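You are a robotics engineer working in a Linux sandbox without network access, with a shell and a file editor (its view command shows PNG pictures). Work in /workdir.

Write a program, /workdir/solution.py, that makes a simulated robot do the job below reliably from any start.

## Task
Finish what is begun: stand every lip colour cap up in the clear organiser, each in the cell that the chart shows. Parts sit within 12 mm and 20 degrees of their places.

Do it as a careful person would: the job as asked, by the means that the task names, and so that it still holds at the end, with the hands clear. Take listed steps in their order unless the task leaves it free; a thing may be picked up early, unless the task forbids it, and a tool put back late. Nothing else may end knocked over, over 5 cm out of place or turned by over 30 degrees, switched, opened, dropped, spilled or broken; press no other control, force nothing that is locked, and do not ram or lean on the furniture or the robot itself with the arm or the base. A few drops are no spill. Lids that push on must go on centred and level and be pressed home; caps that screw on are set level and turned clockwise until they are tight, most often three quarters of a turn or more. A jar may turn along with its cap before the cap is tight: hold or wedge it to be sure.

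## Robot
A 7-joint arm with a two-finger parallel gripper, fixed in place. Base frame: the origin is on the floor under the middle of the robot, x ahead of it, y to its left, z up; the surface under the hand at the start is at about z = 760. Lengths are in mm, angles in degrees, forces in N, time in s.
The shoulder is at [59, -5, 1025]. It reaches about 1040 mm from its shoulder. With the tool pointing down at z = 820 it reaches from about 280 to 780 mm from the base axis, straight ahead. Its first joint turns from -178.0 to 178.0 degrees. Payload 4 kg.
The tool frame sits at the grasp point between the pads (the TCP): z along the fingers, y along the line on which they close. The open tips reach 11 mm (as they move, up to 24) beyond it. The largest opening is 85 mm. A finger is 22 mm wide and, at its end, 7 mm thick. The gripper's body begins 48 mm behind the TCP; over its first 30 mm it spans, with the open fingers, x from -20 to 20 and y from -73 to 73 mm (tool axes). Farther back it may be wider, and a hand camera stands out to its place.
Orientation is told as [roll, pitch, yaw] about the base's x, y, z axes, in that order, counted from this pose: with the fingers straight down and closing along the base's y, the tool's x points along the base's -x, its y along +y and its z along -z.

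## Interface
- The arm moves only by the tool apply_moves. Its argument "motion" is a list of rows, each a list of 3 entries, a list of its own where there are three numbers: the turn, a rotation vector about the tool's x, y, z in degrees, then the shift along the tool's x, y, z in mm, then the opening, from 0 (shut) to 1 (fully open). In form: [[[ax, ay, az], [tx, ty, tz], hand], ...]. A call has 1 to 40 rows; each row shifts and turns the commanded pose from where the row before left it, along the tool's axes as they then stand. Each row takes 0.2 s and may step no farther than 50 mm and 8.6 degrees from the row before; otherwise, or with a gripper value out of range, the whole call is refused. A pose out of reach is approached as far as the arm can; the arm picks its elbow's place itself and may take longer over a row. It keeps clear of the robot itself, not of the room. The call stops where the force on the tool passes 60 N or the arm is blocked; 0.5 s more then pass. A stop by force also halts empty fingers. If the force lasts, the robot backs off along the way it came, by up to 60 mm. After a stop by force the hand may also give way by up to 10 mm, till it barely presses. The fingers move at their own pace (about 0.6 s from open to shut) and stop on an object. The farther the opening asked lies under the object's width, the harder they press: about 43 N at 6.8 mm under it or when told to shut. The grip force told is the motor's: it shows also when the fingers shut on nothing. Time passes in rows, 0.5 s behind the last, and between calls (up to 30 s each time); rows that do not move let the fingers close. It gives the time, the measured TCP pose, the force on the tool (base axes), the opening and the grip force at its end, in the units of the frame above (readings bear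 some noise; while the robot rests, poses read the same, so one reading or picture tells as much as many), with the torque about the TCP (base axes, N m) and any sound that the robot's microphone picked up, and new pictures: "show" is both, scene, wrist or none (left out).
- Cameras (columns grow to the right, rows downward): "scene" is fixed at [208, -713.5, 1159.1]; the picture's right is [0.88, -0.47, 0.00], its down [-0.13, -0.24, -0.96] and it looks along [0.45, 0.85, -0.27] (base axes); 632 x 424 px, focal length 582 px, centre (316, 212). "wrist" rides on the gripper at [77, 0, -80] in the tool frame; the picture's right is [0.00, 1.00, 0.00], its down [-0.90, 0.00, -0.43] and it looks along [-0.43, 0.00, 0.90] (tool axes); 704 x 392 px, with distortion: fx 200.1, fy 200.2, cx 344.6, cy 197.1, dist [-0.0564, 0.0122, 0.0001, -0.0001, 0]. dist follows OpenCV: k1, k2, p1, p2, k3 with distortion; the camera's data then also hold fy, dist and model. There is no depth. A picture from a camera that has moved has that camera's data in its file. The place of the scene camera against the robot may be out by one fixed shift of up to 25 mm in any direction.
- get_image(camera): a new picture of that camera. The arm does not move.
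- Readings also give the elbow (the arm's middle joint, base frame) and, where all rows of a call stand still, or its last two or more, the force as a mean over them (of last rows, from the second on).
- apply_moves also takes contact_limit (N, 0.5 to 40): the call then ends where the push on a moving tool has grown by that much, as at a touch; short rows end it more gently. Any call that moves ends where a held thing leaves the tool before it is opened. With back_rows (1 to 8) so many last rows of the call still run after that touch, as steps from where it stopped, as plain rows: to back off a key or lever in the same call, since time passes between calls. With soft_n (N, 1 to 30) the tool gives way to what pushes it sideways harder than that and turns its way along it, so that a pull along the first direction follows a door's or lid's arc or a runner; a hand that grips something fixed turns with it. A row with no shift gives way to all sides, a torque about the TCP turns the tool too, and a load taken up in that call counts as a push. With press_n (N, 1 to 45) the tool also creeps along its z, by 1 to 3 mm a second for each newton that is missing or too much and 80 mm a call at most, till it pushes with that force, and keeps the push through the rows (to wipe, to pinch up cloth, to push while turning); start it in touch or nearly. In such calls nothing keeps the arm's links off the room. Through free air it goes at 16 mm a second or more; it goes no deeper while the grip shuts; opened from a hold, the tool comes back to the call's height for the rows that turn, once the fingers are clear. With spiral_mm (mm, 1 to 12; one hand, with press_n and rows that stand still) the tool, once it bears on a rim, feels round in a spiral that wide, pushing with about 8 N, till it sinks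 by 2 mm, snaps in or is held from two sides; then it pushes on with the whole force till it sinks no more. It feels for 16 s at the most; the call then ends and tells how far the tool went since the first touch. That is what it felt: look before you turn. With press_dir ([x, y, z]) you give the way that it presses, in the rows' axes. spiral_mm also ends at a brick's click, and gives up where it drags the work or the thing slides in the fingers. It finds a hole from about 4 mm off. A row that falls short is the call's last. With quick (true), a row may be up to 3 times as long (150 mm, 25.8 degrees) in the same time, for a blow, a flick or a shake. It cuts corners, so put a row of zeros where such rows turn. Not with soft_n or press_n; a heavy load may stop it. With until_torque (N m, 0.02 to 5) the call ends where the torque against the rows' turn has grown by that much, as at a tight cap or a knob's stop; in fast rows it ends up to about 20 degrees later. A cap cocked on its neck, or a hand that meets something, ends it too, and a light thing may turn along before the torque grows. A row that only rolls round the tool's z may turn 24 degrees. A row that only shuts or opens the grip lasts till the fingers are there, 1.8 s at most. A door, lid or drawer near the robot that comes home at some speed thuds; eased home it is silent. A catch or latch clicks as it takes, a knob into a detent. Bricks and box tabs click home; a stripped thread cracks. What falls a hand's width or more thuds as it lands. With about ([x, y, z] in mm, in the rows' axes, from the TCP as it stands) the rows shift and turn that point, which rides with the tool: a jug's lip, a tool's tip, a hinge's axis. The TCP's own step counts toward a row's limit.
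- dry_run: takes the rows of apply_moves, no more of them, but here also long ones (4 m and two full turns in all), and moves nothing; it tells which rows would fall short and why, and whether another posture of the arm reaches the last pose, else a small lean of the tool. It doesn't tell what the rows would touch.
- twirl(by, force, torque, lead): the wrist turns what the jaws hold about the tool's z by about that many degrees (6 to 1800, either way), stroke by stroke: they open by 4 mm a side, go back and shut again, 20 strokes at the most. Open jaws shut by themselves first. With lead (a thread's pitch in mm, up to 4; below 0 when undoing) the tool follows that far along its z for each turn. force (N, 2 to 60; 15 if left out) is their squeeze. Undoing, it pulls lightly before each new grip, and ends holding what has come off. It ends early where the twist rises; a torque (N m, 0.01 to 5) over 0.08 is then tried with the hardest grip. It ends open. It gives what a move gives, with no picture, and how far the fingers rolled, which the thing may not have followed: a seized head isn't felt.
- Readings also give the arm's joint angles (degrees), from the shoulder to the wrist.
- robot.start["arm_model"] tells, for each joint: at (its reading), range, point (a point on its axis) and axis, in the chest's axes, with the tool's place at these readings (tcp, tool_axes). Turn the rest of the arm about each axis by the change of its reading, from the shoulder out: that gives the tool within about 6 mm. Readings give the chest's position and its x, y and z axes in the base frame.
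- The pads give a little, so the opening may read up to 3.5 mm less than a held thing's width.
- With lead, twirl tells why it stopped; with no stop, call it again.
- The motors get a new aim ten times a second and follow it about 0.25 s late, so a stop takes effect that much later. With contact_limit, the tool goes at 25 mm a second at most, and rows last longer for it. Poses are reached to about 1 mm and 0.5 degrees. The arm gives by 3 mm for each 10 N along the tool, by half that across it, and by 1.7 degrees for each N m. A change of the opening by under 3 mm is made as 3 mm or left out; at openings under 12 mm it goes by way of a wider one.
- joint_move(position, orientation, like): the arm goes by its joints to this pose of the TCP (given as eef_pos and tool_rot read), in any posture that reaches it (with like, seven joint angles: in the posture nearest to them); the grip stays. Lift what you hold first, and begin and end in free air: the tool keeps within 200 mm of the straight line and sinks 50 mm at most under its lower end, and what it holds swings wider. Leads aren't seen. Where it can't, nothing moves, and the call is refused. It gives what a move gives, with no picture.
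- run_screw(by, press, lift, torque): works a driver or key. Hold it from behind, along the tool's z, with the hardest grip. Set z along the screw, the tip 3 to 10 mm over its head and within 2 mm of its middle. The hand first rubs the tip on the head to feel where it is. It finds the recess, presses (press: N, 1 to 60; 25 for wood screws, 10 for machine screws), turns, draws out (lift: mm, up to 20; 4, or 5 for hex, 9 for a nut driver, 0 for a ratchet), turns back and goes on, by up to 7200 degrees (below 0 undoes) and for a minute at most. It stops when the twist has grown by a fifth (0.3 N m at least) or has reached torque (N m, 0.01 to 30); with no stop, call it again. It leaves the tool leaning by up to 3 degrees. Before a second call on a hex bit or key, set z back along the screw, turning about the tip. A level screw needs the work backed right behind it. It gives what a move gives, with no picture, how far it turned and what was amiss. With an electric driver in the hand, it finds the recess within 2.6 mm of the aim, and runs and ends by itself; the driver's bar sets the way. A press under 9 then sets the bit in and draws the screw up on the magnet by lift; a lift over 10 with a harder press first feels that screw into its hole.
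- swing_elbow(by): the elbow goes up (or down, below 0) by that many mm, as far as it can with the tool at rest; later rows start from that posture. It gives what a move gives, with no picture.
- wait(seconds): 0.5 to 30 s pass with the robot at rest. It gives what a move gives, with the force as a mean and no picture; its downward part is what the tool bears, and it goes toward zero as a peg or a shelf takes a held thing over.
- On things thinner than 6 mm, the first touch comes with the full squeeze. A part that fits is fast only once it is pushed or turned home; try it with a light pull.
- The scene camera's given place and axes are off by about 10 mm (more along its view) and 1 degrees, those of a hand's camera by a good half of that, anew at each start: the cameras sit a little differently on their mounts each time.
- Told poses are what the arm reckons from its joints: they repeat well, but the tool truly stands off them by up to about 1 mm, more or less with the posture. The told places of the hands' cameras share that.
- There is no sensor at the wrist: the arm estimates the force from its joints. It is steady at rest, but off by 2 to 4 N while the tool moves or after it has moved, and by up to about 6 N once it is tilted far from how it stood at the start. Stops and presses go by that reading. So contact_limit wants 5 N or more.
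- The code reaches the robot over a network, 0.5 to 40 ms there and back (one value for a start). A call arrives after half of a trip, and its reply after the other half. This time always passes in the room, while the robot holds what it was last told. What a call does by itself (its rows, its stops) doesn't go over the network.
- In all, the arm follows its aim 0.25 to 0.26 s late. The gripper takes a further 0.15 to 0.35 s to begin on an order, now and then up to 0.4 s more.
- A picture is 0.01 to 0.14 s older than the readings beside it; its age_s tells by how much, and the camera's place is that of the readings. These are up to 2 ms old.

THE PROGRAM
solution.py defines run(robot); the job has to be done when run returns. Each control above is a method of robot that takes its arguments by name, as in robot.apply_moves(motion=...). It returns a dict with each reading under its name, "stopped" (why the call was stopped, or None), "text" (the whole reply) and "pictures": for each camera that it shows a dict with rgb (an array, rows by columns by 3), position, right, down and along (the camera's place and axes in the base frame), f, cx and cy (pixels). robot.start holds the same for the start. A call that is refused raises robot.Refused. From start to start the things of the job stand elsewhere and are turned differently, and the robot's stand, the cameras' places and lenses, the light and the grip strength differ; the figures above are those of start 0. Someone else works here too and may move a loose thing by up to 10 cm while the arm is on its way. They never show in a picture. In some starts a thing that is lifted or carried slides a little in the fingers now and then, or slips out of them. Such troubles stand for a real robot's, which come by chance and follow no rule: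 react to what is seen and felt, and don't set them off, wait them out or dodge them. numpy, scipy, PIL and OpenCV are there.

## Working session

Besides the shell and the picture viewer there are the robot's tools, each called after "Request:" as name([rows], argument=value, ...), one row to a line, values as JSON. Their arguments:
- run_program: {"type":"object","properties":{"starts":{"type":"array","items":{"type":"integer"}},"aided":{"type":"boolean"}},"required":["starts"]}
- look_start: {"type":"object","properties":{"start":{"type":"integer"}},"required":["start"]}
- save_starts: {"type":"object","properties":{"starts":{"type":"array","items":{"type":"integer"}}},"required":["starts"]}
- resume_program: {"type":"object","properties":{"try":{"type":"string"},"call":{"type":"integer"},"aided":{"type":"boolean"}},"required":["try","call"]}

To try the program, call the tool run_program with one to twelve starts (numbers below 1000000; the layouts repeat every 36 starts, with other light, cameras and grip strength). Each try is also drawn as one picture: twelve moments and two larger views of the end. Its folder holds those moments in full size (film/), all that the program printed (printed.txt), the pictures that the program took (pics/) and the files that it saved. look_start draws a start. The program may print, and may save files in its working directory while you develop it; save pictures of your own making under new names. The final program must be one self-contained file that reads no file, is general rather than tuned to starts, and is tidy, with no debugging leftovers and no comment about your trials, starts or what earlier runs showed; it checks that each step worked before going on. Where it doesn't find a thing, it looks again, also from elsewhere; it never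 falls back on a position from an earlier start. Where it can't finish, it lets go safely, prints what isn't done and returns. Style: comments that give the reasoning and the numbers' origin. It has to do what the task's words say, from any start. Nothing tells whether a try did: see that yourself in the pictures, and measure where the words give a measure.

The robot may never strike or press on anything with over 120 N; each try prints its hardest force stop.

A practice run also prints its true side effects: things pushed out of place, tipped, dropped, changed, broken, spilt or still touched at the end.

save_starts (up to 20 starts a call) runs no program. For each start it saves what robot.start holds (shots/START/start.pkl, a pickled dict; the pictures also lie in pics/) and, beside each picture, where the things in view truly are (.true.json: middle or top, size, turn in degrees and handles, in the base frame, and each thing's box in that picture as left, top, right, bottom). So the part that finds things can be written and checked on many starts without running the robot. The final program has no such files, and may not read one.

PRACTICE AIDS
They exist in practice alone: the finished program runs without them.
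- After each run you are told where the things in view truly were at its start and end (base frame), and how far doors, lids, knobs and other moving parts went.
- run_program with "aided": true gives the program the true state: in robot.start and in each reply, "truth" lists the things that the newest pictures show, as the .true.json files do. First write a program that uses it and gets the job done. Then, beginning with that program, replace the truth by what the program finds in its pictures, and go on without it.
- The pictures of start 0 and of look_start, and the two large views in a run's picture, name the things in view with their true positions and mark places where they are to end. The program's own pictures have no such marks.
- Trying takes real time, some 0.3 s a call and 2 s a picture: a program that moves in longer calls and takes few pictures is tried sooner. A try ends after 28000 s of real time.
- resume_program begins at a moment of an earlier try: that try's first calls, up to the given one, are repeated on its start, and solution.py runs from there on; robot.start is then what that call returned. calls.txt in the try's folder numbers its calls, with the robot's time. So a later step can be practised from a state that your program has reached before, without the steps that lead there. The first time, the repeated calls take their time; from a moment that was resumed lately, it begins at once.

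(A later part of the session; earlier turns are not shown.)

```bash
cd /workdir && cat src/k_job.py
```

```text
# ---------------------------------------------------------------- the job

# From these places (x, y at z = 975) the hand camera sees the whole work area at least three times.
SURVEY = np.array([(520, -190), (680, -190), (680, 0), (520, 0), (520, 190), (680, 190), (560, 380)])
OTHER_VIEWS = [(0, 0), (25, -70), (-20, 70)]        # shifts of all these places, for looking again
# Places in the organiser's frame, over its tallest tube, from which the camera looks into and between the rows.
CELL_VIEWS = np.array([(-40, 60, 220), (-60, 0, 220), (-40, -60, 220)])
REST = Pose(np.array([450.0, 0.0, 1060.0]), attitude(0))
MOST_MISHAPS = 45


def stands(match):
    """Whether a tube shows in the cell where it was sought; an empty cell or another tube rates lower."""
    return match.score > 0.78 and match.outline > 0.75 and match.share > 0.15


def stands_well(match):
    """The task allows 20 degrees, and the lean is measured to about 5."""
    return stands(match) and match.tube.lean < 15


def is_amiss(match):
    """Whether a tube is plainly gone from its cell, or askew in it. A weak match alone tells little: the tube may be
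    half hidden, or a mirror like the square silver one."""
    return match.share > 1 and (match.score < 0.6 or stands(match) and match.tube.lean > 18)


class Job:
    def __init__(self, robot):
        self.hand = Hand(robot)
        self.arm = self.hand.arm
        self.scene = None
        self.unsure = True      # the scene has to be surveyed before the next step
        self.done = set()       # the kinds that were seen standing in their cells
        self.failed = []        # poses of grips that did not work
        self.doubts = collections.Counter()
        self.mishaps = 0
        self.shifts = itertools.cycle(OTHER_VIEWS)

    def heeds(self, doubt, kind, most):
        """Whether to act on a doubt that a picture raises. Light or a tube's print can mislead a check in the same
        way again and again, so it is heeded only so often; touch and the opening still guard the next step."""
        self.doubts[doubt, kind] += 1
        return self.doubts[doubt, kind] <= most

    def survey(self):
        """Look over the whole table, with an empty hand, and map it anew."""
        hand = self.hand
        stops = [Pose(np.array([x, y, 975.0]), attitude(180, 20)) for x, y in SURVEY + next(self.shifts)]
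        if self.scene:
            hand.travel(self.scene, stops[0])
        else:       # the arm starts high over everything
            hand.swing(stops[0], self.arm.posture(stops[0], hand.joints)[0], longest=math.inf)
        views = []
        for stop in stops:
            hand.slide(85, stop, show="wrist")
            views.append(hand.view())
        if not self.scene:
            if not (mount := calibrate_mount(views)):
                raise Mishap("the hand camera does not show the fingers clearly")
            hand.mount = mount
            for view in views:
                view.mount_at(mount)
        guess = guess_organiser([(view, view.open_sky) for view in views])
        scene = self.scene or Scene(guess, {kind: Scene.upright(kind) for kind in BEGUN}, {}, None)
        score, organiser = scene.locate(views, [scene.organiser] + beside(guess, (0, -CELL_PITCH, CELL_PITCH)))
        if score < 0.75:
            raise Mishap("the organiser is not in sight")
        scene.organiser = organiser
        scene.map_table(views)
        if not self.scene:      # the score has borne out the begun row
            self.done.update(BEGUN)
        self.scene, self.unsure = scene, False

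    def inspect(self):
        """Look at the organiser from three sides, and return the views."""
        hand, scene, views = self.hand, self.scene, []
        for place in CELL_VIEWS:
            hand.travel(scene, Pose(scene.organiser.to_base(place), attitude(0, -25)), 85, show="wrist")
            views.append(hand.view())
        self.relocate(views)
        return views

    def relocate(self, views):
        """Update the organiser's pose from close views. There it rates 1.35 or more, but seldom a cell's width or
        half of it beside its true place."""
        scene = self.scene
        score, organiser = scene.locate(views, [scene.organiser])
        if score < 1.3:
            score, organiser = scene.locate(views, beside(scene.organiser, np.arange(-24, 25, 6)))
        if score < (0.9 if organiser.near(scene.organiser, 3, 2) else 1.25):
            raise Mishap("the organiser is no longer where it was")
        scene.organiser = organiser

    def refit(self, view, tube):
        """Update the tube and its neighbours from a close view."""
        scene, sights = self.scene, [self.scene.sight(view)]

        def find(tube, least_share):
            for reach in (3, 18):
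                match = fit_lying(sights, tube, reach)
                if match.share < least_share:
                    return tube
                # A tube rates 0.85 or more, even one that has rolled onto its print.
                if match.score > 0.83 and match.colour > 0.48 and match.outline > 0.6:
                    return match.tube
            return None

        for other in list(scene.lying.values()):
            if other is not tube and tube.distance(other.surface()).min() < 20:
                scene.lying[other.kind] = find(other, 0.6) or other
        found = find(tube, 0.3)
        if not found and self.heeds("gone", tube.kind, 2):
            raise Mishap(f"{tube.kind.name} is no longer where it was")
        scene.lying[tube.kind] = found or tube
        return found or tube

    def aim(self, tube, grip, plan):
        """Look at the tube from over the grip and plan the grip afresh, until the plan holds. Returns the tube,
        the grip or None, and the last view."""
        hand, scene = self.hand, self.scene
        for _ in range(3):
            above = grip.pose.moved(HOVER * UP)
            wide = next((width for width in (85, 50) if hand_room(scene, above, width) > 2 * AMPLE), grip.opening + 6)
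            hand.travel(scene, above, wide, show="wrist")
            view = hand.view()
            tube = self.refit(view, tube)
            grip = plan(tube, grip)
            if grip is None or grip.pose.moved(HOVER * UP).near(above, 30, 26):
                break
        return tube, grip, view

    def take(self, tube, grip):
        """Grip the lying tube and lift it."""
        hand, scene, above = self.hand, self.scene, grip.pose.moved(HOVER * UP)
        hand.travel(scene, above, grip.opening, grip.pose.moved(26 * UP))
        hand.slide(grip.pose, step=4.5, contact_limit=10)
        if hand.pose.at[2] > grip.pose.at[2] + 3:
            # The finger tips have landed on tubes. Opened with a light push, they roll the neighbours apart.
            wide = next((width for width in grip.opening + np.array([32, 22, 12])
                         if hand_room(replace(scene, lying={}), hand.pose, width) > -math.inf), grip.opening)
            hand.slide(hand.pose.moved(-3 * UP), wide, above)
            trouble = f"{tube.kind.name} was hemmed in"
        else:
            hand.slide(0)
            if abs(hand.opening - tube.kind.width) < 1.2:       # the opening reads true to 0.3 mm
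                del scene.lying[tube.kind]
                hand.held, hand.origin = in_hand(tube, hand.pose), hand.pose
                hand.slide(above, step=25, show="wrist")
                return
            hand.slide(max(grip.opening, hand.opening + 4), above)
            trouble = f"the fingers did not shut on {tube.kind.name}"
        self.failed.append(grip.pose)
        raise Mishap(trouble)

    def shove(self, tube):
        """Push the lying tube out lengthwise; where it ends up has to be seen."""
        hand, scene = self.hand, self.scene

        def plan(tube, _=None):
            if start := shoving_start(scene, self.arm, tube):
                return start
            raise Mishap(f"{tube.kind.name} is out of reach")

        tube, start, _ = self.aim(tube, plan(tube), plan)
        way = tube.axis * np.sign((tube.middle - start.pose.at) @ tube.axis)
        hand.travel(scene, start.pose.moved(HOVER * UP), 0, start.pose.moved(26 * UP))
        self.unsure = True
        hand.slide(start.pose, start.pose.moved(SHOVE * way), step=4.5, contact_limit=8)
        hand.slide(hand.pose.moved(HOVER * UP))

    def lay_down(self):
        """Lay the held tube on a free spot, or else back where it was taken."""
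        hand, scene, held = self.hand, self.scene, self.hand.held
        for second_try in (False, True):
            spot = free_spot(scene, self.arm, held, hand.origin) or hand.origin
            hand.travel(scene, spot.moved(HOVER * UP), spot.moved(22 * UP))
            hand.slide(spot, step=4, contact_limit=10)
            tube = held.seen_from(hand.pose)
            scene.lying[held.kind] = lying(held.kind, *tube.middle[:2], bearing(tube.axis))
            if hand.pose.at[2] < spot.at[2] + 6:
                break
            # Either something lies there, or, if it happens again, the tube hangs low in the fingers.
            self.unsure = True
        hand.held = None
        hand.slide(held.kind.width + 10, spot.moved(HOVER * UP))

    def has_turned(self, where, most):
        """Whether the last picture shows that the tube has turned in the fingers since it was taken."""
        turned = turned_in_hand(self.hand.view())
        if turned and self.heeds(f"turned {where}", turned.kind, most):
            self.hand.held = turned
            return True
        return False

    def insert(self):
        """Stand the held tube in its cell. It stays in the hand if it has turned there or does not go in."""
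        hand, scene, held = self.hand, self.scene, self.hand.held
        kind, depth = held.kind, cell_depth(cell_of(held.kind)[0])
        if self.has_turned("over the table", 1) or not (seat := seating(scene, held)):
            return
        lift, shift = seat
        hand.travel(scene, placing_pose(scene, held, depth + 22), show="wrist")
        self.relocate([hand.view()])
        try:
            for nudge in ((0, 0), (1.5, 0), (-1.5, 0), (0, 1.5), (0, -1.5)):
                if self.has_turned("over its cell", 3):
                    return
                pose = placing_pose(scene, held, 0, shift).moved(scene.organiser.axes[:, :2] @ nudge)
                hand.slide(pose.moved((depth + 15) * UP), pose.moved(lift * UP), step=3, contact_limit=6)
                if hand.pose.at[2] - pose.at[2] < depth - 6:        # past the lowest rim
                    hand.held = None
                    break
                hand.slide(pose.moved((depth + 22) * UP), show="wrist")
        finally:
            if not hand.held:       # also if it has slipped out, so close over the cell
                scene.standing[kind] = Tube(kind, cell_floor(*cell_of(kind)) + [0, shift, 0], UP)
        if not hand.held:
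            hand.slide(kind.width + 3.5, hand.pose.moved(35 * UP), show="wrist")
            if stands_well(scene.find_upright([hand.view()], kind, cell_of(kind))):
                self.done.add(kind)

    def take_out(self, kind, depth):
        """Draw a tube that stands askew or in another's cell out along its axis, if the fingers get at it."""
        hand, scene, tube = self.hand, self.scene.without(kind), self.scene.standing[kind]
        on_table = lying(kind, *scene.organiser.at[:2], 180)
        level_grip = slanting_pose(on_table, slant_for(scene, self.arm, kind), grip_depth(scene, kind))
        held = in_hand(on_table, level_grip)
        spot, pose = free_spot(scene, self.arm, held, level_grip), holding_pose(scene, held, tube)
        along, opening = scene.organiser.axes @ tube.axis, kind.width + 7
        if not spot or nearest(scene.standing_tubes(), pose.to_base(hand_points(opening))).min() < -2:
            raise Mishap(f"{kind.name} stands wrongly, out of the fingers' reach")
        hand.travel(self.scene, pose.moved(45 * along), opening)
        hand.slide(pose, step=4, contact_limit=8)
        if hand.pose.near(pose, 4, 5):
            hand.slide(0)
            if abs(hand.opening - kind.width) < 1.2:
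                del self.scene.standing[kind]
                hand.held, hand.origin = held, spot
                hand.slide(pose.moved((depth + 22) * along), step=15)
                return
        hand.slide(opening, pose.moved(45 * along))
        raise Mishap(f"the fingers did not shut on {kind.name}")

    def search_cells(self, kind):
        """Look in the organiser for a tube that is neither known to stand well nor seen on the table."""
        scene, views = self.scene, self.inspect()
        match, cell = scene.find_upright(views, kind, cell_of(kind)), cell_of(kind)
        if not stands(match):
            match, cell = max(((scene.find_upright(views, kind, cell), cell)
                               for cell in map(cell_of, scene.without(kind).to_do())),
                              key=lambda option: stands(option[0]) * option[0].score)
        if not stands(match):
            scene.standing.pop(kind, None)
            raise Mishap(f"{kind.name} is not in sight")
        scene.standing[kind] = match.tube.relative_to(scene.organiser)
        if cell == cell_of(kind) and stands_well(match):
            self.done.add(kind)
        else:
            self.take_out(kind, cell_depth(cell[0]))

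    def advance(self, kind):
        """One pick toward standing this kind in its cell: of the tube itself, or of one that hems it in."""
        scene, arm = self.scene, self.arm
        tube, slant, depth = scene.lying[kind], slant_for(scene, arm, kind), grip_depth(scene, kind)

        def slanting(tube, _=None):
            grip = standing_grip(scene, arm, tube, slant, depth)
            if grip and grip.room > 2 and not any(grip.pose.near(pose, 12, 16) for pose in self.failed):
                return grip
            return None

        def carrying(tube, planned=None):
            biases = [(pose, 2.5) for pose in self.failed] + ([(planned.pose, -0.7)] if planned else [])
            return carrying_grip(scene, arm, tube, biases)

        def gap(other):
            return tube.distance(other.surface()).min()

        if grip := slanting(tube):
            tube, grip, view = self.aim(tube, grip, slanting)
            if grip and has_rival([scene.sight(view)], tube, scene.to_do()) and self.heeds("mistaken", kind, 2):
                self.failed.append(grip.pose)       # so it is first moved to where it can be seen on its own
                raise Mishap(f"{kind.name} looks like another from close by")
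            if grip:
                self.take(tube, grip)
                self.insert()
            return
        options = [(grip.cost, grip, tube)] if (grip := carrying(tube)) else []
        if not grip or grip.cost > 3.5:
            options += [(max(grip.cost, 2.5) + 1 + gap(other) / 10, grip, other) for other in scene.lying.values()
                        if other is not tube and gap(other) < 25 and (grip := carrying(other))]
        if not options:
            self.shove(tube)
            return
        _, grip, tube = min(options, key=lambda option: option[0])
        tube, grip, _ = self.aim(tube, grip, carrying)
        if grip:
            self.take(tube, grip)

    def attempt(self, step, *arguments):
        """Do one step, with an empty hand and a true map to begin with."""
        try:
            if self.hand.held:
                self.lay_down()
            if self.unsure:
                self.survey()
            step(*arguments)
        except Mishap as mishap:
            print(f"Looking again: {mishap}.")
            self.unsure = True
            self.mishaps += 1

    def stand_up(self, kind):
        searches = []

        def step():
            if kind in self.scene.lying:
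                self.advance(kind)
            elif kind not in self.done:
                searches.append(kind)
                self.search_cells(kind)

        for _ in range(14):
            if kind in self.done or len(searches) == len(OTHER_VIEWS) + 1 or self.mishaps >= MOST_MISHAPS:
                break
            self.attempt(step)
        if self.scene and kind not in self.scene.lying and not self.hand.held:
            self.scene.standing.setdefault(kind, Scene.upright(kind))       # it may be there unseen: keep clear

    def check_all(self):
        """Later work may have knocked a tube."""
        views = self.inspect()
        self.done -= {kind for kind in self.done if is_amiss(self.scene.find_upright(views, kind, cell_of(kind)))}

    def work(self):
        # Back rows first, so that the hand leans over empty cells; short before long, so that it clears neighbours.
        order = sorted(KINDS, key=lambda kind: (-cell_of(kind)[0], kind.length))
        for _ in range(2):
            for kind in order:
                self.stand_up(kind)
            self.attempt(self.check_all)
            if len(self.done) == len(KINDS):
                break
        self.unsure = not self.scene
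        self.attempt(lambda: self.hand.travel(self.scene, REST))
        left = [kind.name for kind in KINDS if kind not in self.done]
        print("Not seen standing in its cell: " + "; ".join(left) if left else "All lip colours stand in their cells.")


def run(robot):
    Job(robot).work()
```

```bash
cd /workdir && cat src/d_camera.py && cat dev/e_tubes.tpl
```

```text
# ---------------------------------------------------------------- the hand camera

# Where the camera nominally sits in the tool frame; the axes are the picture's right, down and along.
NOMINAL_MOUNT = Pose(np.array([77.1, 0.0, -80.6]), turn("y", -25.49) @ turn("z", 90))

# Straight edges of the outline of the open gripper's +y half (tool frame, from - to), ordered so that the
# background lies on the same side of each. They were measured in the hand camera's pictures.
FINGER_EDGES = np.array([
    [[9.52, -43.67, 8.75], [9.54, -48.60, 8.76]], [[-5.65, -42.55, 10.48], [6.62, -42.56, 10.48]],
    [[-10.99, -42.53, -24.60], [-10.99, -42.55, 4.85]], [[6.67, -55.90, -6.80], [6.67, -56.04, -21.80]],
    [[11.76, -73.70, -42.36], [11.76, -71.07, -63.28]], [[6.52, -61.90, -31.55], [6.52, -66.46, -33.22]],
    [[9.62, -8.44, -48.71], [9.63, -14.52, -48.69]], [[9.62, -0.97, -50.56], [9.62, -6.66, -49.03]],
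    [[16.85, -39.73, -55.67], [16.85, -35.74, -60.37]]])


class View:
    """A picture of the hand camera, with the tool's pose, the opening and the held tube at that moment."""

    def __init__(self, picture, tool, opening, mount, held=None):
        self.rgb = picture["rgb"].astype(np.float32)
        self.grey = self.rgb.mean(axis=2)
        self.focal = np.array([picture["f"], picture["fy"]])
        self.centre = np.array([picture["cx"], picture["cy"]]) - 0.5        # told from a pixel's corner
        self.distortion = picture["dist"]
        self.tool, self.opening, self.held = tool, opening, held
        self.mount_at(mount)

    def mount_at(self, mount):
        self.camera = Pose(self.tool.to_base(mount.at), self.tool.axes @ mount.axes)

    def project(self, points):
        """Pixels (column, row) of base-frame points; far outside the picture for those that it can't show."""
        x, y, depth = np.moveaxis(self.camera.to_own(points), -1, 0)
        x, y = x / np.maximum(depth, 1), y / np.maximum(depth, 1)
        r2 = np.minimum(x * x + y * y, 6)       # the picture's corners lie at 5; beyond, the polynomial is void
        k1, k2, p1, p2, _ = self.distortion
        gain = 1 + r2 * (k1 + r2 * k2)
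        lens = np.stack([x * gain + 2 * p1 * x * y + p2 * (r2 + 2 * x * x),
                         y * gain + p1 * (r2 + 2 * y * y) + 2 * p2 * x * y], axis=-1)
        return lens * self.focal + self.centre

    def inside(self, pixels):
        return ((pixels > 3) & (pixels < np.array(self.grey.shape[::-1]) - 4)).all(axis=-1)

    def silhouette(self, bodies, grow):
        """Mask of convex bodies, each given by points in the base frame, grown by some pixels."""
        mask = np.zeros(self.grey.shape, np.uint8)
        for points in bodies:
            pixels = np.clip(self.project(points), -2000, 2000).round().astype(np.int32)
            cv2.fillConvexPoly(mask, cv2.convexHull(pixels), 1)
        return cv2.dilate(mask, np.ones((2 * grow + 1, 2 * grow + 1), np.uint8)) > 0

    def open_sky(self):
        """1 where neither the gripper nor what it holds hides the scene, else 0."""
        return self.past_hand([self.held.surface()] if self.held else [])

    def past_hand(self, bodies):
        """1 where neither the gripper nor these bodies (tool frame) hide the scene, else 0."""
        parts = finger_parts(round(self.opening)) + [PALM] + bodies
        mask = ~self.silhouette([self.tool.to_base(part) for part in parts], grow=2)
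        mask[:2] = mask[-2:] = mask[:, :2] = mask[:, -2:] = False
        return mask.astype(np.float32)

    def tones(self):
        """Per pixel: lightness, redness and yellowness against the bare table near it (see tones_of). That takes
        out the exposure, the colour cast and the light's fall-off toward the wall."""
        logs = np.log(cv2.resize(self.rgb, None, fx=0.25, fy=0.25, interpolation=cv2.INTER_AREA) + 1)
        lightness = logs.mean(axis=2)
        tint = logs - lightness[..., None]
        slope = np.hypot(*np.gradient(lightness))
        table = (slope < 0.03) & (self.open_sky[2::4, 2::4] > 0) & (abs(tint).max(axis=2) < 0.15)
        table[0, 0] = True
        cast = np.median(tint[table], axis=0)
        table &= abs(tint - cast).max(axis=2) < 0.04
        field = np.full_like(lightness, np.median(lightness[table]) if table.any() else 0)
        for tolerance in (0.6, 0.25):
            weight = (table & (abs(lightness - field) < tolerance)).astype(np.float32)
            field = field + cv2.GaussianBlur(weight * (lightness - field), (0, 0), 9) / (
                cv2.GaussianBlur(weight, (0, 0), 9) + 0.01)
        return tones_of(self.rgb / cv2.resize(np.exp(field[..., None] + cast), self.grey.shape[::-1]))


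def tones_of(colours):
    """Log lightness, redness and yellowness of colours given as fractions of the table's. The added 0.25 keeps
    the grain of dark things small."""
    red, green, blue = np.moveaxis(np.log((colours + 0.25) / 1.25), -1, 0)
    return np.stack([(red + green + blue) / 3, red - green, green - blue], axis=-1).astype(np.float32)


def sample(image, pixels):
    """The image at pixels of any array shape, interpolated."""
    flat = pixels.reshape(-1, 2).astype(np.float32)
    rows = np.resize(flat, (-(-len(flat) // 1024), 1024, 2))        # OpenCV limits the side of a map
    values = cv2.remap(image, rows, None, cv2.INTER_LINEAR, borderMode=cv2.BORDER_REPLICATE)
    return values.reshape((-1,) + image.shape[2:])[:len(flat)].reshape(pixels.shape[:-1] + image.shape[2:])


def across(view, points, directions):
    """Pixels of points on lines in space, and the lines' unit normals in the picture."""
    pixels = view.project(points)
    tangent = unit(view.project(points + 0.2 * unit(directions)) - pixels + 1e-9)
    return pixels, np.stack([-tangent[..., 1], tangent[..., 0]], axis=-1)


def strongest(grey, pixels, normals, reach, order):
    """Within reach (pixels) along each normal: where the picture brightens fastest (order 1) or has its
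    brightest thin line (order 2), to a fraction of a pixel, and how strongly; 0 where there is no such peak."""
    steps = np.arange(-reach - 3, reach + 3.01, 0.25)
    tangents = normals[:, ::-1] * [1, -1]
    grid = pixels[:, None, None] + normals[:, None, None] * steps[:, None, None]
    grid = grid + tangents[:, None, None] * np.array([[-1.0], [0.0], [1.0]])
    profile = map_coordinates(grey, [grid[..., 1], grid[..., 0]], order=3, mode="nearest").mean(axis=2)
    response = gaussian_filter1d(profile, 3.2, axis=1, order=order, truncate=6) * (4 if order == 1 else -16)
    peak = 12 + response[:, 12:-12].argmax(axis=1)
    before, at, after = (response[np.arange(len(peak)), peak + k] for k in (-1, 0, 1))
    offset = steps[peak] + 0.125 * (before - after) / np.minimum(before - 2 * at + after, -1e-9)
    is_peak = (at > before) & (at > after)
    return pixels + normals * np.where(is_peak, offset, 0)[:, None], np.where(is_peak, at, 0)


def calibrate_mount(views):
    """The camera's true place on the hand, from the open fingers' outline in several pictures of the table.
    It sits up to about 12 mm and 0.8 degrees off the nominal one, far more than a cell forgives."""
    # The gripper is the only thing that is dark in all the pictures.
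    grey = np.sort([view.grey for view in views], axis=0)[-3:].mean(axis=0)
    view = View({"rgb": grey[..., None], "f": views[0].focal[0], "fy": views[0].focal[1],
                 "cx": views[0].centre[0] + 0.5, "cy": views[0].centre[1] + 0.5, "dist": views[0].distortion},
                Pose(np.zeros(3), np.eye(3)), 85, NOMINAL_MOUNT)
    edges = np.concatenate([FINGER_EDGES, FINGER_EDGES[:, ::-1] * [1, -1, 1]])
    directions = np.repeat(edges[:, 1] - edges[:, 0], 8, axis=0)
    points = np.linspace(edges[:, 0], edges[:, 1], 8, axis=1).reshape(-1, 3)

    def mount(error):
        axes = NOMINAL_MOUNT.axes @ Rotation.from_rotvec(error[3:6], degrees=True).as_matrix()
        return Pose(NOMINAL_MOUNT.to_base(error[:3]), axes)

    shifts = 1.2 * np.array(list(itertools.product(range(-15, 16), repeat=3)))
    normals = across(view, points, directions)[1][1::3]
    pixels = view.project(points[1::3] - (shifts @ NOMINAL_MOUNT.axes.T)[:, None])
    log_grey = np.log(grey + 10)
    contrast = sample(log_grey, pixels + 3 * normals) - sample(log_grey, pixels - 3 * normals)
    contrast = np.where(view.inside(pixels), np.minimum(contrast, 0.8), 0.4)       # the palm may be out of frame
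    error = np.r_[shifts[contrast.mean(axis=1).argmax()], 0, 0, 0, 0]
    for reach in (5, 3, 2):
        view.mount_at(mount(error))
        pixels, normals = across(view, points, directions)
        found, strength = strongest(grey, pixels, normals, reach, order=1)
        good = (strength > 0.06 * np.median(grey)) & view.inside(pixels)

        def misfit(error):      # the seventh number is how far blur widens the outline; the tail is the prior
            view.mount_at(mount(error))
            gaps = ((view.project(points) - found) * normals).sum(axis=1) + error[6]
            return np.r_[gaps[good], error * [0.03, 0.03, 0.03, 0.4, 0.4, 0.4, 0.5]]

        error = least_squares(misfit, error, loss="soft_l1", f_scale=0.3).x
    if good.sum() < max(50, 0.8 * view.inside(pixels).sum()) or np.median(abs(misfit(error))) > 0.4:
        return None
    return mount(error)
# ---------------------------------------------------------------- the lip colours

class Kind:
    """One lip colour: its size, and its colours from the foot to the top of the cap."""

    def __init__(self, name, width, faces, bands, square=False):
        self.name, self.width, self.square = name, width, square
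        self.radius = width / 2
        ends, colours = zip(*(band.split(":") for band in bands.split()))
        self.length = float(ends[-1])
        self.faces = self.tones_from(faces.split())
        fine = np.arange(0, self.length, 0.25)
        blurred = gaussian_filter1d(self.tones_from(colours)[np.searchsorted(np.array(ends, float), fine)], 4, axis=0)
        self.stations = np.linspace(2, self.length - 2, round(self.length / 2))
        self.tones = blurred[(self.stations * 4).astype(int)]

    @staticmethod
    def tones_from(colours):
        return tones_of(np.array([list(bytes.fromhex(colour)) for colour in colours]) / 128)


#KINDS


@dataclass
class Tube:
    kind: Kind
    foot: np.ndarray        # the middle of its lower end
    axis: np.ndarray        # unit vector from the foot to the cap

    def at(self, distance):
        return self.foot + np.multiply.outer(distance, self.axis)

    @property
    def top(self):
        return self.at(self.kind.length)

    @property
    def middle(self):
        return self.at(self.kind.length / 2)

    @property
    def lean(self):
        return math.degrees(math.acos(min(1, self.axis[2])))

    def seen_from(self, pose):
        """The tube in the base frame, if it is given in the frame of this pose."""
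        return Tube(self.kind, pose.to_base(self.foot), pose.axes @ self.axis)

    def relative_to(self, pose):
        return Tube(self.kind, pose.to_own(self.foot), self.axis @ pose.axes)

    def sides(self):
        """Two unit vectors across the tube; the first is level, or along y for a standing one."""
        side = unit(np.cross(UP, self.axis) if abs(self.axis[2]) < 0.7 else np.cross(self.axis, level(0)))
        return side, np.cross(self.axis, side)

    def surface(self, start=0.0):
        """Points on its flank, from this far over the foot to the top."""
        side, over = self.sides()
        ring = level(np.arange(0, 360, 45))[:, :2]
        ring = self.kind.radius * (ring.round() if self.kind.square else ring) @ [side, over]
        return (self.at(np.linspace(start, self.kind.length, 12))[:, None] + ring).reshape(-1, 3)

    def distance(self, points):
        """Signed distance of points from the tube's surface."""
        offset = points - self.middle
        side, over = (abs(offset @ vector) for vector in self.sides())
        radial = (np.maximum(side, over) if self.kind.square else np.hypot(side, over)) - self.kind.radius
        axial = abs(offset @ self.axis) - self.kind.length / 2
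        return np.minimum(np.maximum(radial, axial), 0) + np.hypot(np.maximum(radial, 0), np.maximum(axial, 0))


def nearest(tubes, points, distance=Tube.distance):
    """Distance of each point from the nearest of the tubes; anything over 30 mm counts as 30."""
    flat = points.reshape(-1, 3)
    result = np.full(len(flat), 30.0)
    for tube in tubes:
        close = np.flatnonzero((abs(flat - tube.middle) < abs(tube.axis) * tube.kind.length / 2 + 42).all(axis=1))
        if len(close):
            result[close] = np.minimum(result[close], distance(tube, flat[close]))
    return result.reshape(points.shape[:-1])


def lying(kind, x, y, heading):
    """The tube on the table with its middle at x, y and its cap toward the heading."""
    axis = level(heading)
    return Tube(kind, np.array([x, y, TABLE + kind.radius]) - axis * kind.length / 2, axis)


TONE_SPREAD = np.array([0.11, 0.035, 0.035])      # how far a tube's tones scatter between pictures
OUTLINE_WEIGHT = 0.35       # makes a clear outline, about 1.5 strong, count half as much as perfect colours


def likeness(differences):
    """1 for equal tones, falling toward 0; a print or a glint costs no more than any other mismatch."""
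    return 1 / (1 + ((differences / TONE_SPREAD) ** 2).sum(axis=-1) / 6)


def look_along(view, kind, feet, axes, visible):
    """What a picture shows where the tube would be, for many guessed poses. Returns the tones and the visibility
    of three groups of spots: across each station (out, in, three in the middle, in, out), at each end (in, out)
    and on each end face (two near its rim, where the black lipstick's ends differ)."""
    to_camera = view.camera.at - feet
    along = (to_camera * axes).sum(axis=1, keepdims=True)
    facing = unit(to_camera - along * axes)
    side = np.cross(axes, facing)
    half = np.full((len(feet), 1), kind.radius)
    if kind.square:
        half = half * np.where(abs(axes[:, 2:]) < 0.1, abs(facing[:, 2:]) + abs(side[:, 2:]), 1)
    step = max(0.9, 1.1 * np.linalg.norm(to_camera[0]) / view.focal[0])       # a little over a pixel
    lateral = half * [-1, -1, -0.45, 0, 0.45, 1, 1] + step * np.array([-1, 1, 0, 0, 0, -1, 1])
    rise = kind.radius * np.array([0, 0, 0.89, 1, 0.89, 0, 0])
    section = lateral[..., None] * side[:, None] + rise[:, None] * facing[:, None]
    body = (feet[:, None] + kind.stations[:, None] * axes[:, None])[:, :, None] + section[:, None]
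    centres = feet[:, None] + np.array([[0], [kind.length]]) * axes[:, None]
    outward = np.array([[-1], [1]]) * axes[:, None]
    shown = (unit(view.camera.at - centres) * outward).sum(axis=-1)       # > 0 where the end face is in sight
    # The outline of an end is its far rim where the face shows, else its near rim.
    rims = centres - 0.85 * kind.radius * np.sign(shown)[..., None] * facing[:, None]
    stride = (step / np.sqrt(1.01 - shown ** 2))[..., None] * outward
    ends = np.stack([rims - stride, rims + stride], axis=2)
    faces = centres[:, :, None] + np.array([[-0.7], [0.7]]) * kind.radius * side[:, None, None]
    pixels = [view.project(points) for points in (body, ends, faces)]
    tones = [sample(view.tones, spots) for spots in pixels]
    seen = [sample(visible, spots) for spots in pixels]
    seen[2] = seen[2] * np.clip((shown - 0.25) * 4, 0, 1)[..., None]
    return tones, seen


def evidence(view, kind, feet, axes, visible):
    """How well each guessed pose explains the picture: summed colour likeness, summed outline strength, and the
    weight of the spots that are in sight."""
    (body, ends, faces), (body_seen, ends_seen, faces_seen) = look_along(view, kind, feet, axes, visible)
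    seen = body_seen[:, :, 2:5].min(axis=2)
    differences = body[:, :, 2:5].mean(axis=2) - kind.tones
    # Shade darkens a tube as a whole, so most of the common difference in lightness is forgiven.
    shade = (np.clip(differences[..., 0], -0.25, 0.25) * seen).sum(axis=1) / (seen.sum(axis=1) + 1e-6)
    differences[..., 0] -= 0.7 * shade[:, None]
    colour = (likeness(differences) * seen).sum(axis=1)
    colour += (likeness((faces - kind.faces[:, None]) / 2) * faces_seen).sum(axis=(1, 2))

    def contrast(a, b):
        return np.log1p(np.linalg.norm((a - b) * [1, 1.5, 1.5], axis=-1) / 0.12)

    # An edge whose inner side is unlike the tube's middle is rather a neighbour's, beyond a dark gap.
    outer, inner, middle = body[:, :, [0, 6]], body[:, :, [1, 5]], body[:, :, [2, 4]]
    sides = (contrast(outer, inner) - 0.5 * contrast(inner, middle) + 0.3) * body_seen[:, :, [0, 6]]
    caps = contrast(ends[:, :, 0], ends[:, :, 1]) * ends_seen.min(axis=2)
    outline = sides.mean(axis=2).sum(axis=1) + 4 * caps.sum(axis=1)
    return colour, outline, seen.sum(axis=1) + faces_seen.sum(axis=(1, 2))


def rate(sights, kind, feet, axes):
    """Mean colour likeness, mean outline strength and the share in sight, over several (view, visible) pairs."""
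    colour, outline, weight = np.sum([evidence(view, kind, feet, axes, visible) for view, visible in sights], axis=0)
    return colour / (weight + 2), outline / (weight + 2), weight / len(kind.stations)


class Match(NamedTuple):
    """A fitted tube with its rating."""
    tube: Tube
    colour: float
    outline: float
    share: float

    @property
    def score(self):
        return self.colour + OUTLINE_WEIGHT * self.outline


def fit(sights, kind, poses, guesses, steps, rounds=3, pull=0.0):
    """Pattern search from the best of the guesses, which poses() turns into feet and axes: try every combination of
    one step down, none or up, and halve the steps when none wins. Straying from zero costs pull for each unit."""

    def best_of(guesses):
        colour, outline, _ = rate(sights, kind, *poses(guesses))
        return (colour + OUTLINE_WEIGHT * outline - pull * np.linalg.norm(guesses, axis=1)).argmax()

    guesses = np.array(list(guesses), float)
    best, steps = guesses[best_of(guesses)], np.array(steps, float)
    pattern = np.array(list(itertools.product((0, -1, 1), repeat=len(best))))
    for _ in range(4 * rounds):
        winner = best_of(best + pattern * steps)
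        best = best + pattern[winner] * steps
        if winner == 0:
            steps, rounds = steps / 2, rounds - 1
        if rounds == 0:
            break
    feet, axes = poses(best[None])
    return Match(Tube(kind, feet[0], axes[0]), *(value[0] for value in rate(sights, kind, feet, axes)))


def fit_lying(sights, tube, reach=0.0, rounds=3):
    """The lying tube's best pose within about reach of this one."""
    kind, heading, side = tube.kind, bearing(tube.axis), tube.sides()[0]

    def poses(guesses):     # along, across, turn
        axes = level(heading + guesses[:, 2])
        return tube.middle + guesses[:, :1] * tube.axis + guesses[:, 1:2] * side - axes * kind.length / 2, axes

    count = int(reach / 1.5)
    shifts = 1.5 * np.arange(-count, count + 1)
    guesses = itertools.product(shifts[count % 2::2], shifts, (-6, -3, 0, 3, 6) if count else (0,))
    return fit(sights, kind, poses, guesses, (1.6, 1.2, 1.6), rounds)


def either_way(sights, tube, reach=0.0):
    """The better fit of the lying tube as it is and end for end."""
    return max((fit_lying(sights, guess, reach) for guess in (tube, Tube(tube.kind, tube.top, -tube.axis))),
               key=lambda match: match.score)


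def fit_upright(sights, tube):
    """The best pose of a tube that stands in a cell, or leans in it as far as the walls allow."""

    def poses(guesses):     # lean toward x and toward y, about a point 12 mm up, and a shift of the whole
        axes = unit(np.c_[np.tan(np.radians(guesses[:, :2])), np.ones(len(guesses))])
        return tube.at(12) - 12 * axes + np.clip(guesses[:, 2:], -4, 4) @ np.eye(3)[:2], axes

    leans = np.arange(-24, 25, 4) * min(1, (24 - tube.kind.width) / 10)
    return fit(sights, tube.kind, poses, itertools.product(leans, leans, [0], [0]), (2, 2, 1.5, 1.5), 2, pull=0.004)


def has_rival(sights, tube, kinds):
    """Whether the lying tube is better explained as another of these kinds, or end for end."""
    own = fit_lying(sights, tube)
    rivals = [fit_lying(sights, lying(kind, *tube.middle[:2], bearing(tube.axis) + flip), reach=3)
              for kind in kinds for flip in (0, 180) if abs(kind.length - tube.kind.length) < 15
              and (flip or kind is not tube.kind)]
    return any(rival.score > own.score + 0.02 and math.dist(rival.tube.middle, tube.middle) < 7 for rival in rivals)


def turned_in_hand(view):
    """If the tube that is held by its cap has plainly turned between the pads, its new pose in the tool frame.
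    The cap's first 30 mm lie in the fingers' deep shade, and are left out."""
    tube, length, side = view.held.seen_from(view.tool), view.held.kind.length, view.tool.axes[:, 1]
    sights = [(view, view.past_hand([view.held.surface(length - 30)]))]

    def poses(guesses):     # droop and skew
        droop, skew = np.tan(np.radians(guesses)).T
        axes = unit(tube.axis + np.outer(droop, np.cross(side, tube.axis)) + np.outer(skew, side))
        return tube.at(length - 8) - (length - 8) * axes, axes

    unmoved = fit(sights, tube.kind, poses, [(0, 0)], (0, 0), rounds=1)
    best = fit(sights, tube.kind, poses, itertools.product(range(-39, 40, 3), range(-14, 15, 2)), (1.5, 1), pull=0.004)
    # Clear shells and edges behind the tube draw the fit aside by up to 7 mm at the foot.
    if math.dist(best.tube.foot, tube.foot) > 8 or best.score > unmoved.score + 0.45:
        return best.tube.relative_to(view.tool)
    return None


def best_sights(sights, tube, count):
    """The nearest few of the (view, visible) pairs that show most of the tube."""
    spots = tube.at(np.linspace(0, tube.kind.length, 10))

    def badness(sight):
        view, visible = sight
        hidden = 1 - sample(visible, view.project(spots)).mean()
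        return np.linalg.norm(view.camera.at - tube.middle) * (1 + 2 * hidden)

    return sorted(sights, key=badness)[:count]


# ---------------------------------------------------------------- finding the lip colours on the table

MAP_CORNER, MAP_CELL, MAP_SHAPE = np.array([300.0, -480.0]), 1.5, (460, 760)       # x to 990, y to 660


def map_points(height):
    cells = np.stack(np.indices(MAP_SHAPE), axis=-1)
    return np.concatenate([MAP_CORNER + MAP_CELL * cells, np.full(MAP_SHAPE + (1,), height)], axis=-1)


def map_pixels(points):
    return ((points[..., :2] - MAP_CORNER) / MAP_CELL)[..., ::-1]


def mosaic(sights):
    """Tones from above at the height of a lying tube: in each cell the median of the three nearest pictures, so
    that what stands higher, and thus elsewhere in each picture, fades."""
    points = map_points(TABLE + 10)
    tones, distances = [], []
    for view, visible in sights:
        pixels = view.project(points)
        tones.append(sample(view.tones, pixels))
        distances.append(np.linalg.norm(points - view.camera.at, axis=-1) + 1e4 * (sample(visible, pixels) < 0.99))
    order = np.argsort(distances, axis=0)[:3]
    distances = np.take_along_axis(np.array(distances), order, axis=0)
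    tones = np.take_along_axis(np.array(tones), order[..., None], axis=0)
    tones = np.where((distances > 1.6 * distances[0])[..., None], tones[0], tones)
    return np.median(tones, axis=0) * (distances[0] < 1e4)[..., None]


def opened(mask, width, least_area):
    """The map without its parts that are narrower than width (mm) or smaller than least_area (square mm)."""
    size = 2 * round(width / MAP_CELL / 2) + 1
    disc = cv2.getStructuringElement(cv2.MORPH_ELLIPSE, (size, size))
    mask = cv2.morphologyEx(mask.astype(np.uint8), cv2.MORPH_OPEN, disc)
    _, labels, stats, _ = cv2.connectedComponentsWithStats(mask)
    return (mask > 0) & (stats[labels, cv2.CC_STAT_AREA] * MAP_CELL ** 2 > least_area)


def bare_table(tones):
    """Where the mosaic is plain and has the table's grey."""
    smooth = cv2.GaussianBlur(tones, (0, 0), 1.2)
    plain = np.hypot(*np.gradient(smooth[..., 0])) < 0.012
    return plain & (abs(smooth) < [0.3, 0.025, 0.025]).all(axis=-1) & tones.any(axis=-1)


def guesses_for(kinds, tones, region, count):
    """For each kind the most promising lying poses, from a sweep of its colours over the mosaic."""
    tones = cv2.GaussianBlur(tones, (0, 0), 1.0)
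    slopes = np.stack(np.gradient(tones * np.float32([1, 1.5, 1.5]), axis=(0, 1)), axis=-1)
    busy = cv2.blur(np.linalg.norm(slopes, axis=(2, 3)), (9, 9)) > 0.022
    busy &= region
    busy[1::2] = busy[:, 1::2] = busy[:45] = busy[-45:] = busy[:, :45] = busy[:, -45:] = False
    cells = np.flatnonzero(busy)
    stations = np.arange(-60, 61, 3.0)
    spans = np.array([abs(stations) < kind.length / 2 - 1.5 for kind in kinds] * 2, np.float32)
    spans /= spans.sum(axis=1, keepdims=True)
    wanted = np.array([[np.interp(sign * stations + kind.length / 2, kind.stations, tone) for tone in kind.tones.T]
                       for sign in (1, -1) for kind in kinds], np.float32).transpose(0, 2, 1) / TONE_SPREAD
    weighted = (wanted * spans[..., None]).reshape(len(spans), -1).T.astype(np.float32)
    scaled = (tones / TONE_SPREAD).astype(np.float32).reshape(-1, 3)
    best = np.full((len(cells), len(kinds)), -np.inf)
    best_heading = np.zeros(best.shape)
    for heading in range(0, 180, 5):
        axis, side = level(heading)[:2], level(heading + 90)[:2]

        def line(offset):
            steps = ((stations[:, None] * axis + offset * side) / MAP_CELL).round().astype(int)
            return cells[:, None] + steps @ [MAP_SHAPE[1], 1]

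        found = scaled[line(0)]
        misfit = (found ** 2).sum(axis=2) @ spans.T + ((wanted ** 2).sum(axis=2) * spans).sum(axis=1)
        misfit -= 2 * found.reshape(len(cells), -1) @ weighted
        edges = np.log1p(np.linalg.norm(slopes @ side.astype(np.float32), axis=2) / 0.04).ravel()
        outline = np.minimum(edges[line(-7.5)] @ spans.T, edges[line(7.5)] @ spans.T)
        scores = 1 / (1 + misfit / 6) + OUTLINE_WEIGHT * outline
        for flip, score in zip((0, 180), np.split(scores, 2, axis=1)):
            best_heading[score > best] = heading + flip
            best = np.maximum(best, score)
    places = map_points(0).reshape(-1, 3)[cells, :2]
    guesses = []
    for kind, score, headings in zip(kinds, best.T, best_heading.T):
        for _ in range(count):
            i = score.argmax()
            guesses.append(lying(kind, *places[i], headings[i]))
            score[np.linalg.norm(places - places[i], axis=1) < 12] = -np.inf
    return guesses


def find_tubes(sights, tones, region, kinds):
    """The set of lying tubes, one of each kind at most and none in another, that explains the pictures best."""
    options, worths = [], []
    for guess in guesses_for(kinds, tones, region, 6) if kinds else ():
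        near = best_sights(sights, guess, 3)
        tube, colour, outline, share = fit_lying(near, guess, rounds=1)
        if colour > 0.5:
            tube, colour, outline, share = either_way(near, tube)
        # A print on the chart can pass for a tube in one picture, but not in three from different places.
        worth = colour + OUTLINE_WEIGHT * min(outline, 0.9) - 0.75 - 0.2 * max(0, 2.6 - share)
        if worth > 0:
            options.append(tube)
            worths.append(worth * tube.kind.length)
    if not options:
        return []
    cores = np.array([tube.at(np.linspace(6, tube.kind.length - 6, 15)) for tube in options])
    clash = np.array([tube.distance(cores).min(axis=1) < 1 for tube in options])
    clash |= np.array([[a.kind is b.kind for a in options] for b in options])
    pairs = np.eye(len(options))[np.argwhere(np.triu(clash | clash.T, 1))].sum(axis=1)
    chosen = milp(-np.array(worths), integrality=1, bounds=(0, 1), constraints=(pairs, 0, 1) if len(pairs) else None).x
    return [either_way(best_sights(sights, tube, 4), tube, 4.5).tube
            for tube in itertools.compress(options, chosen > 0.5)]
```

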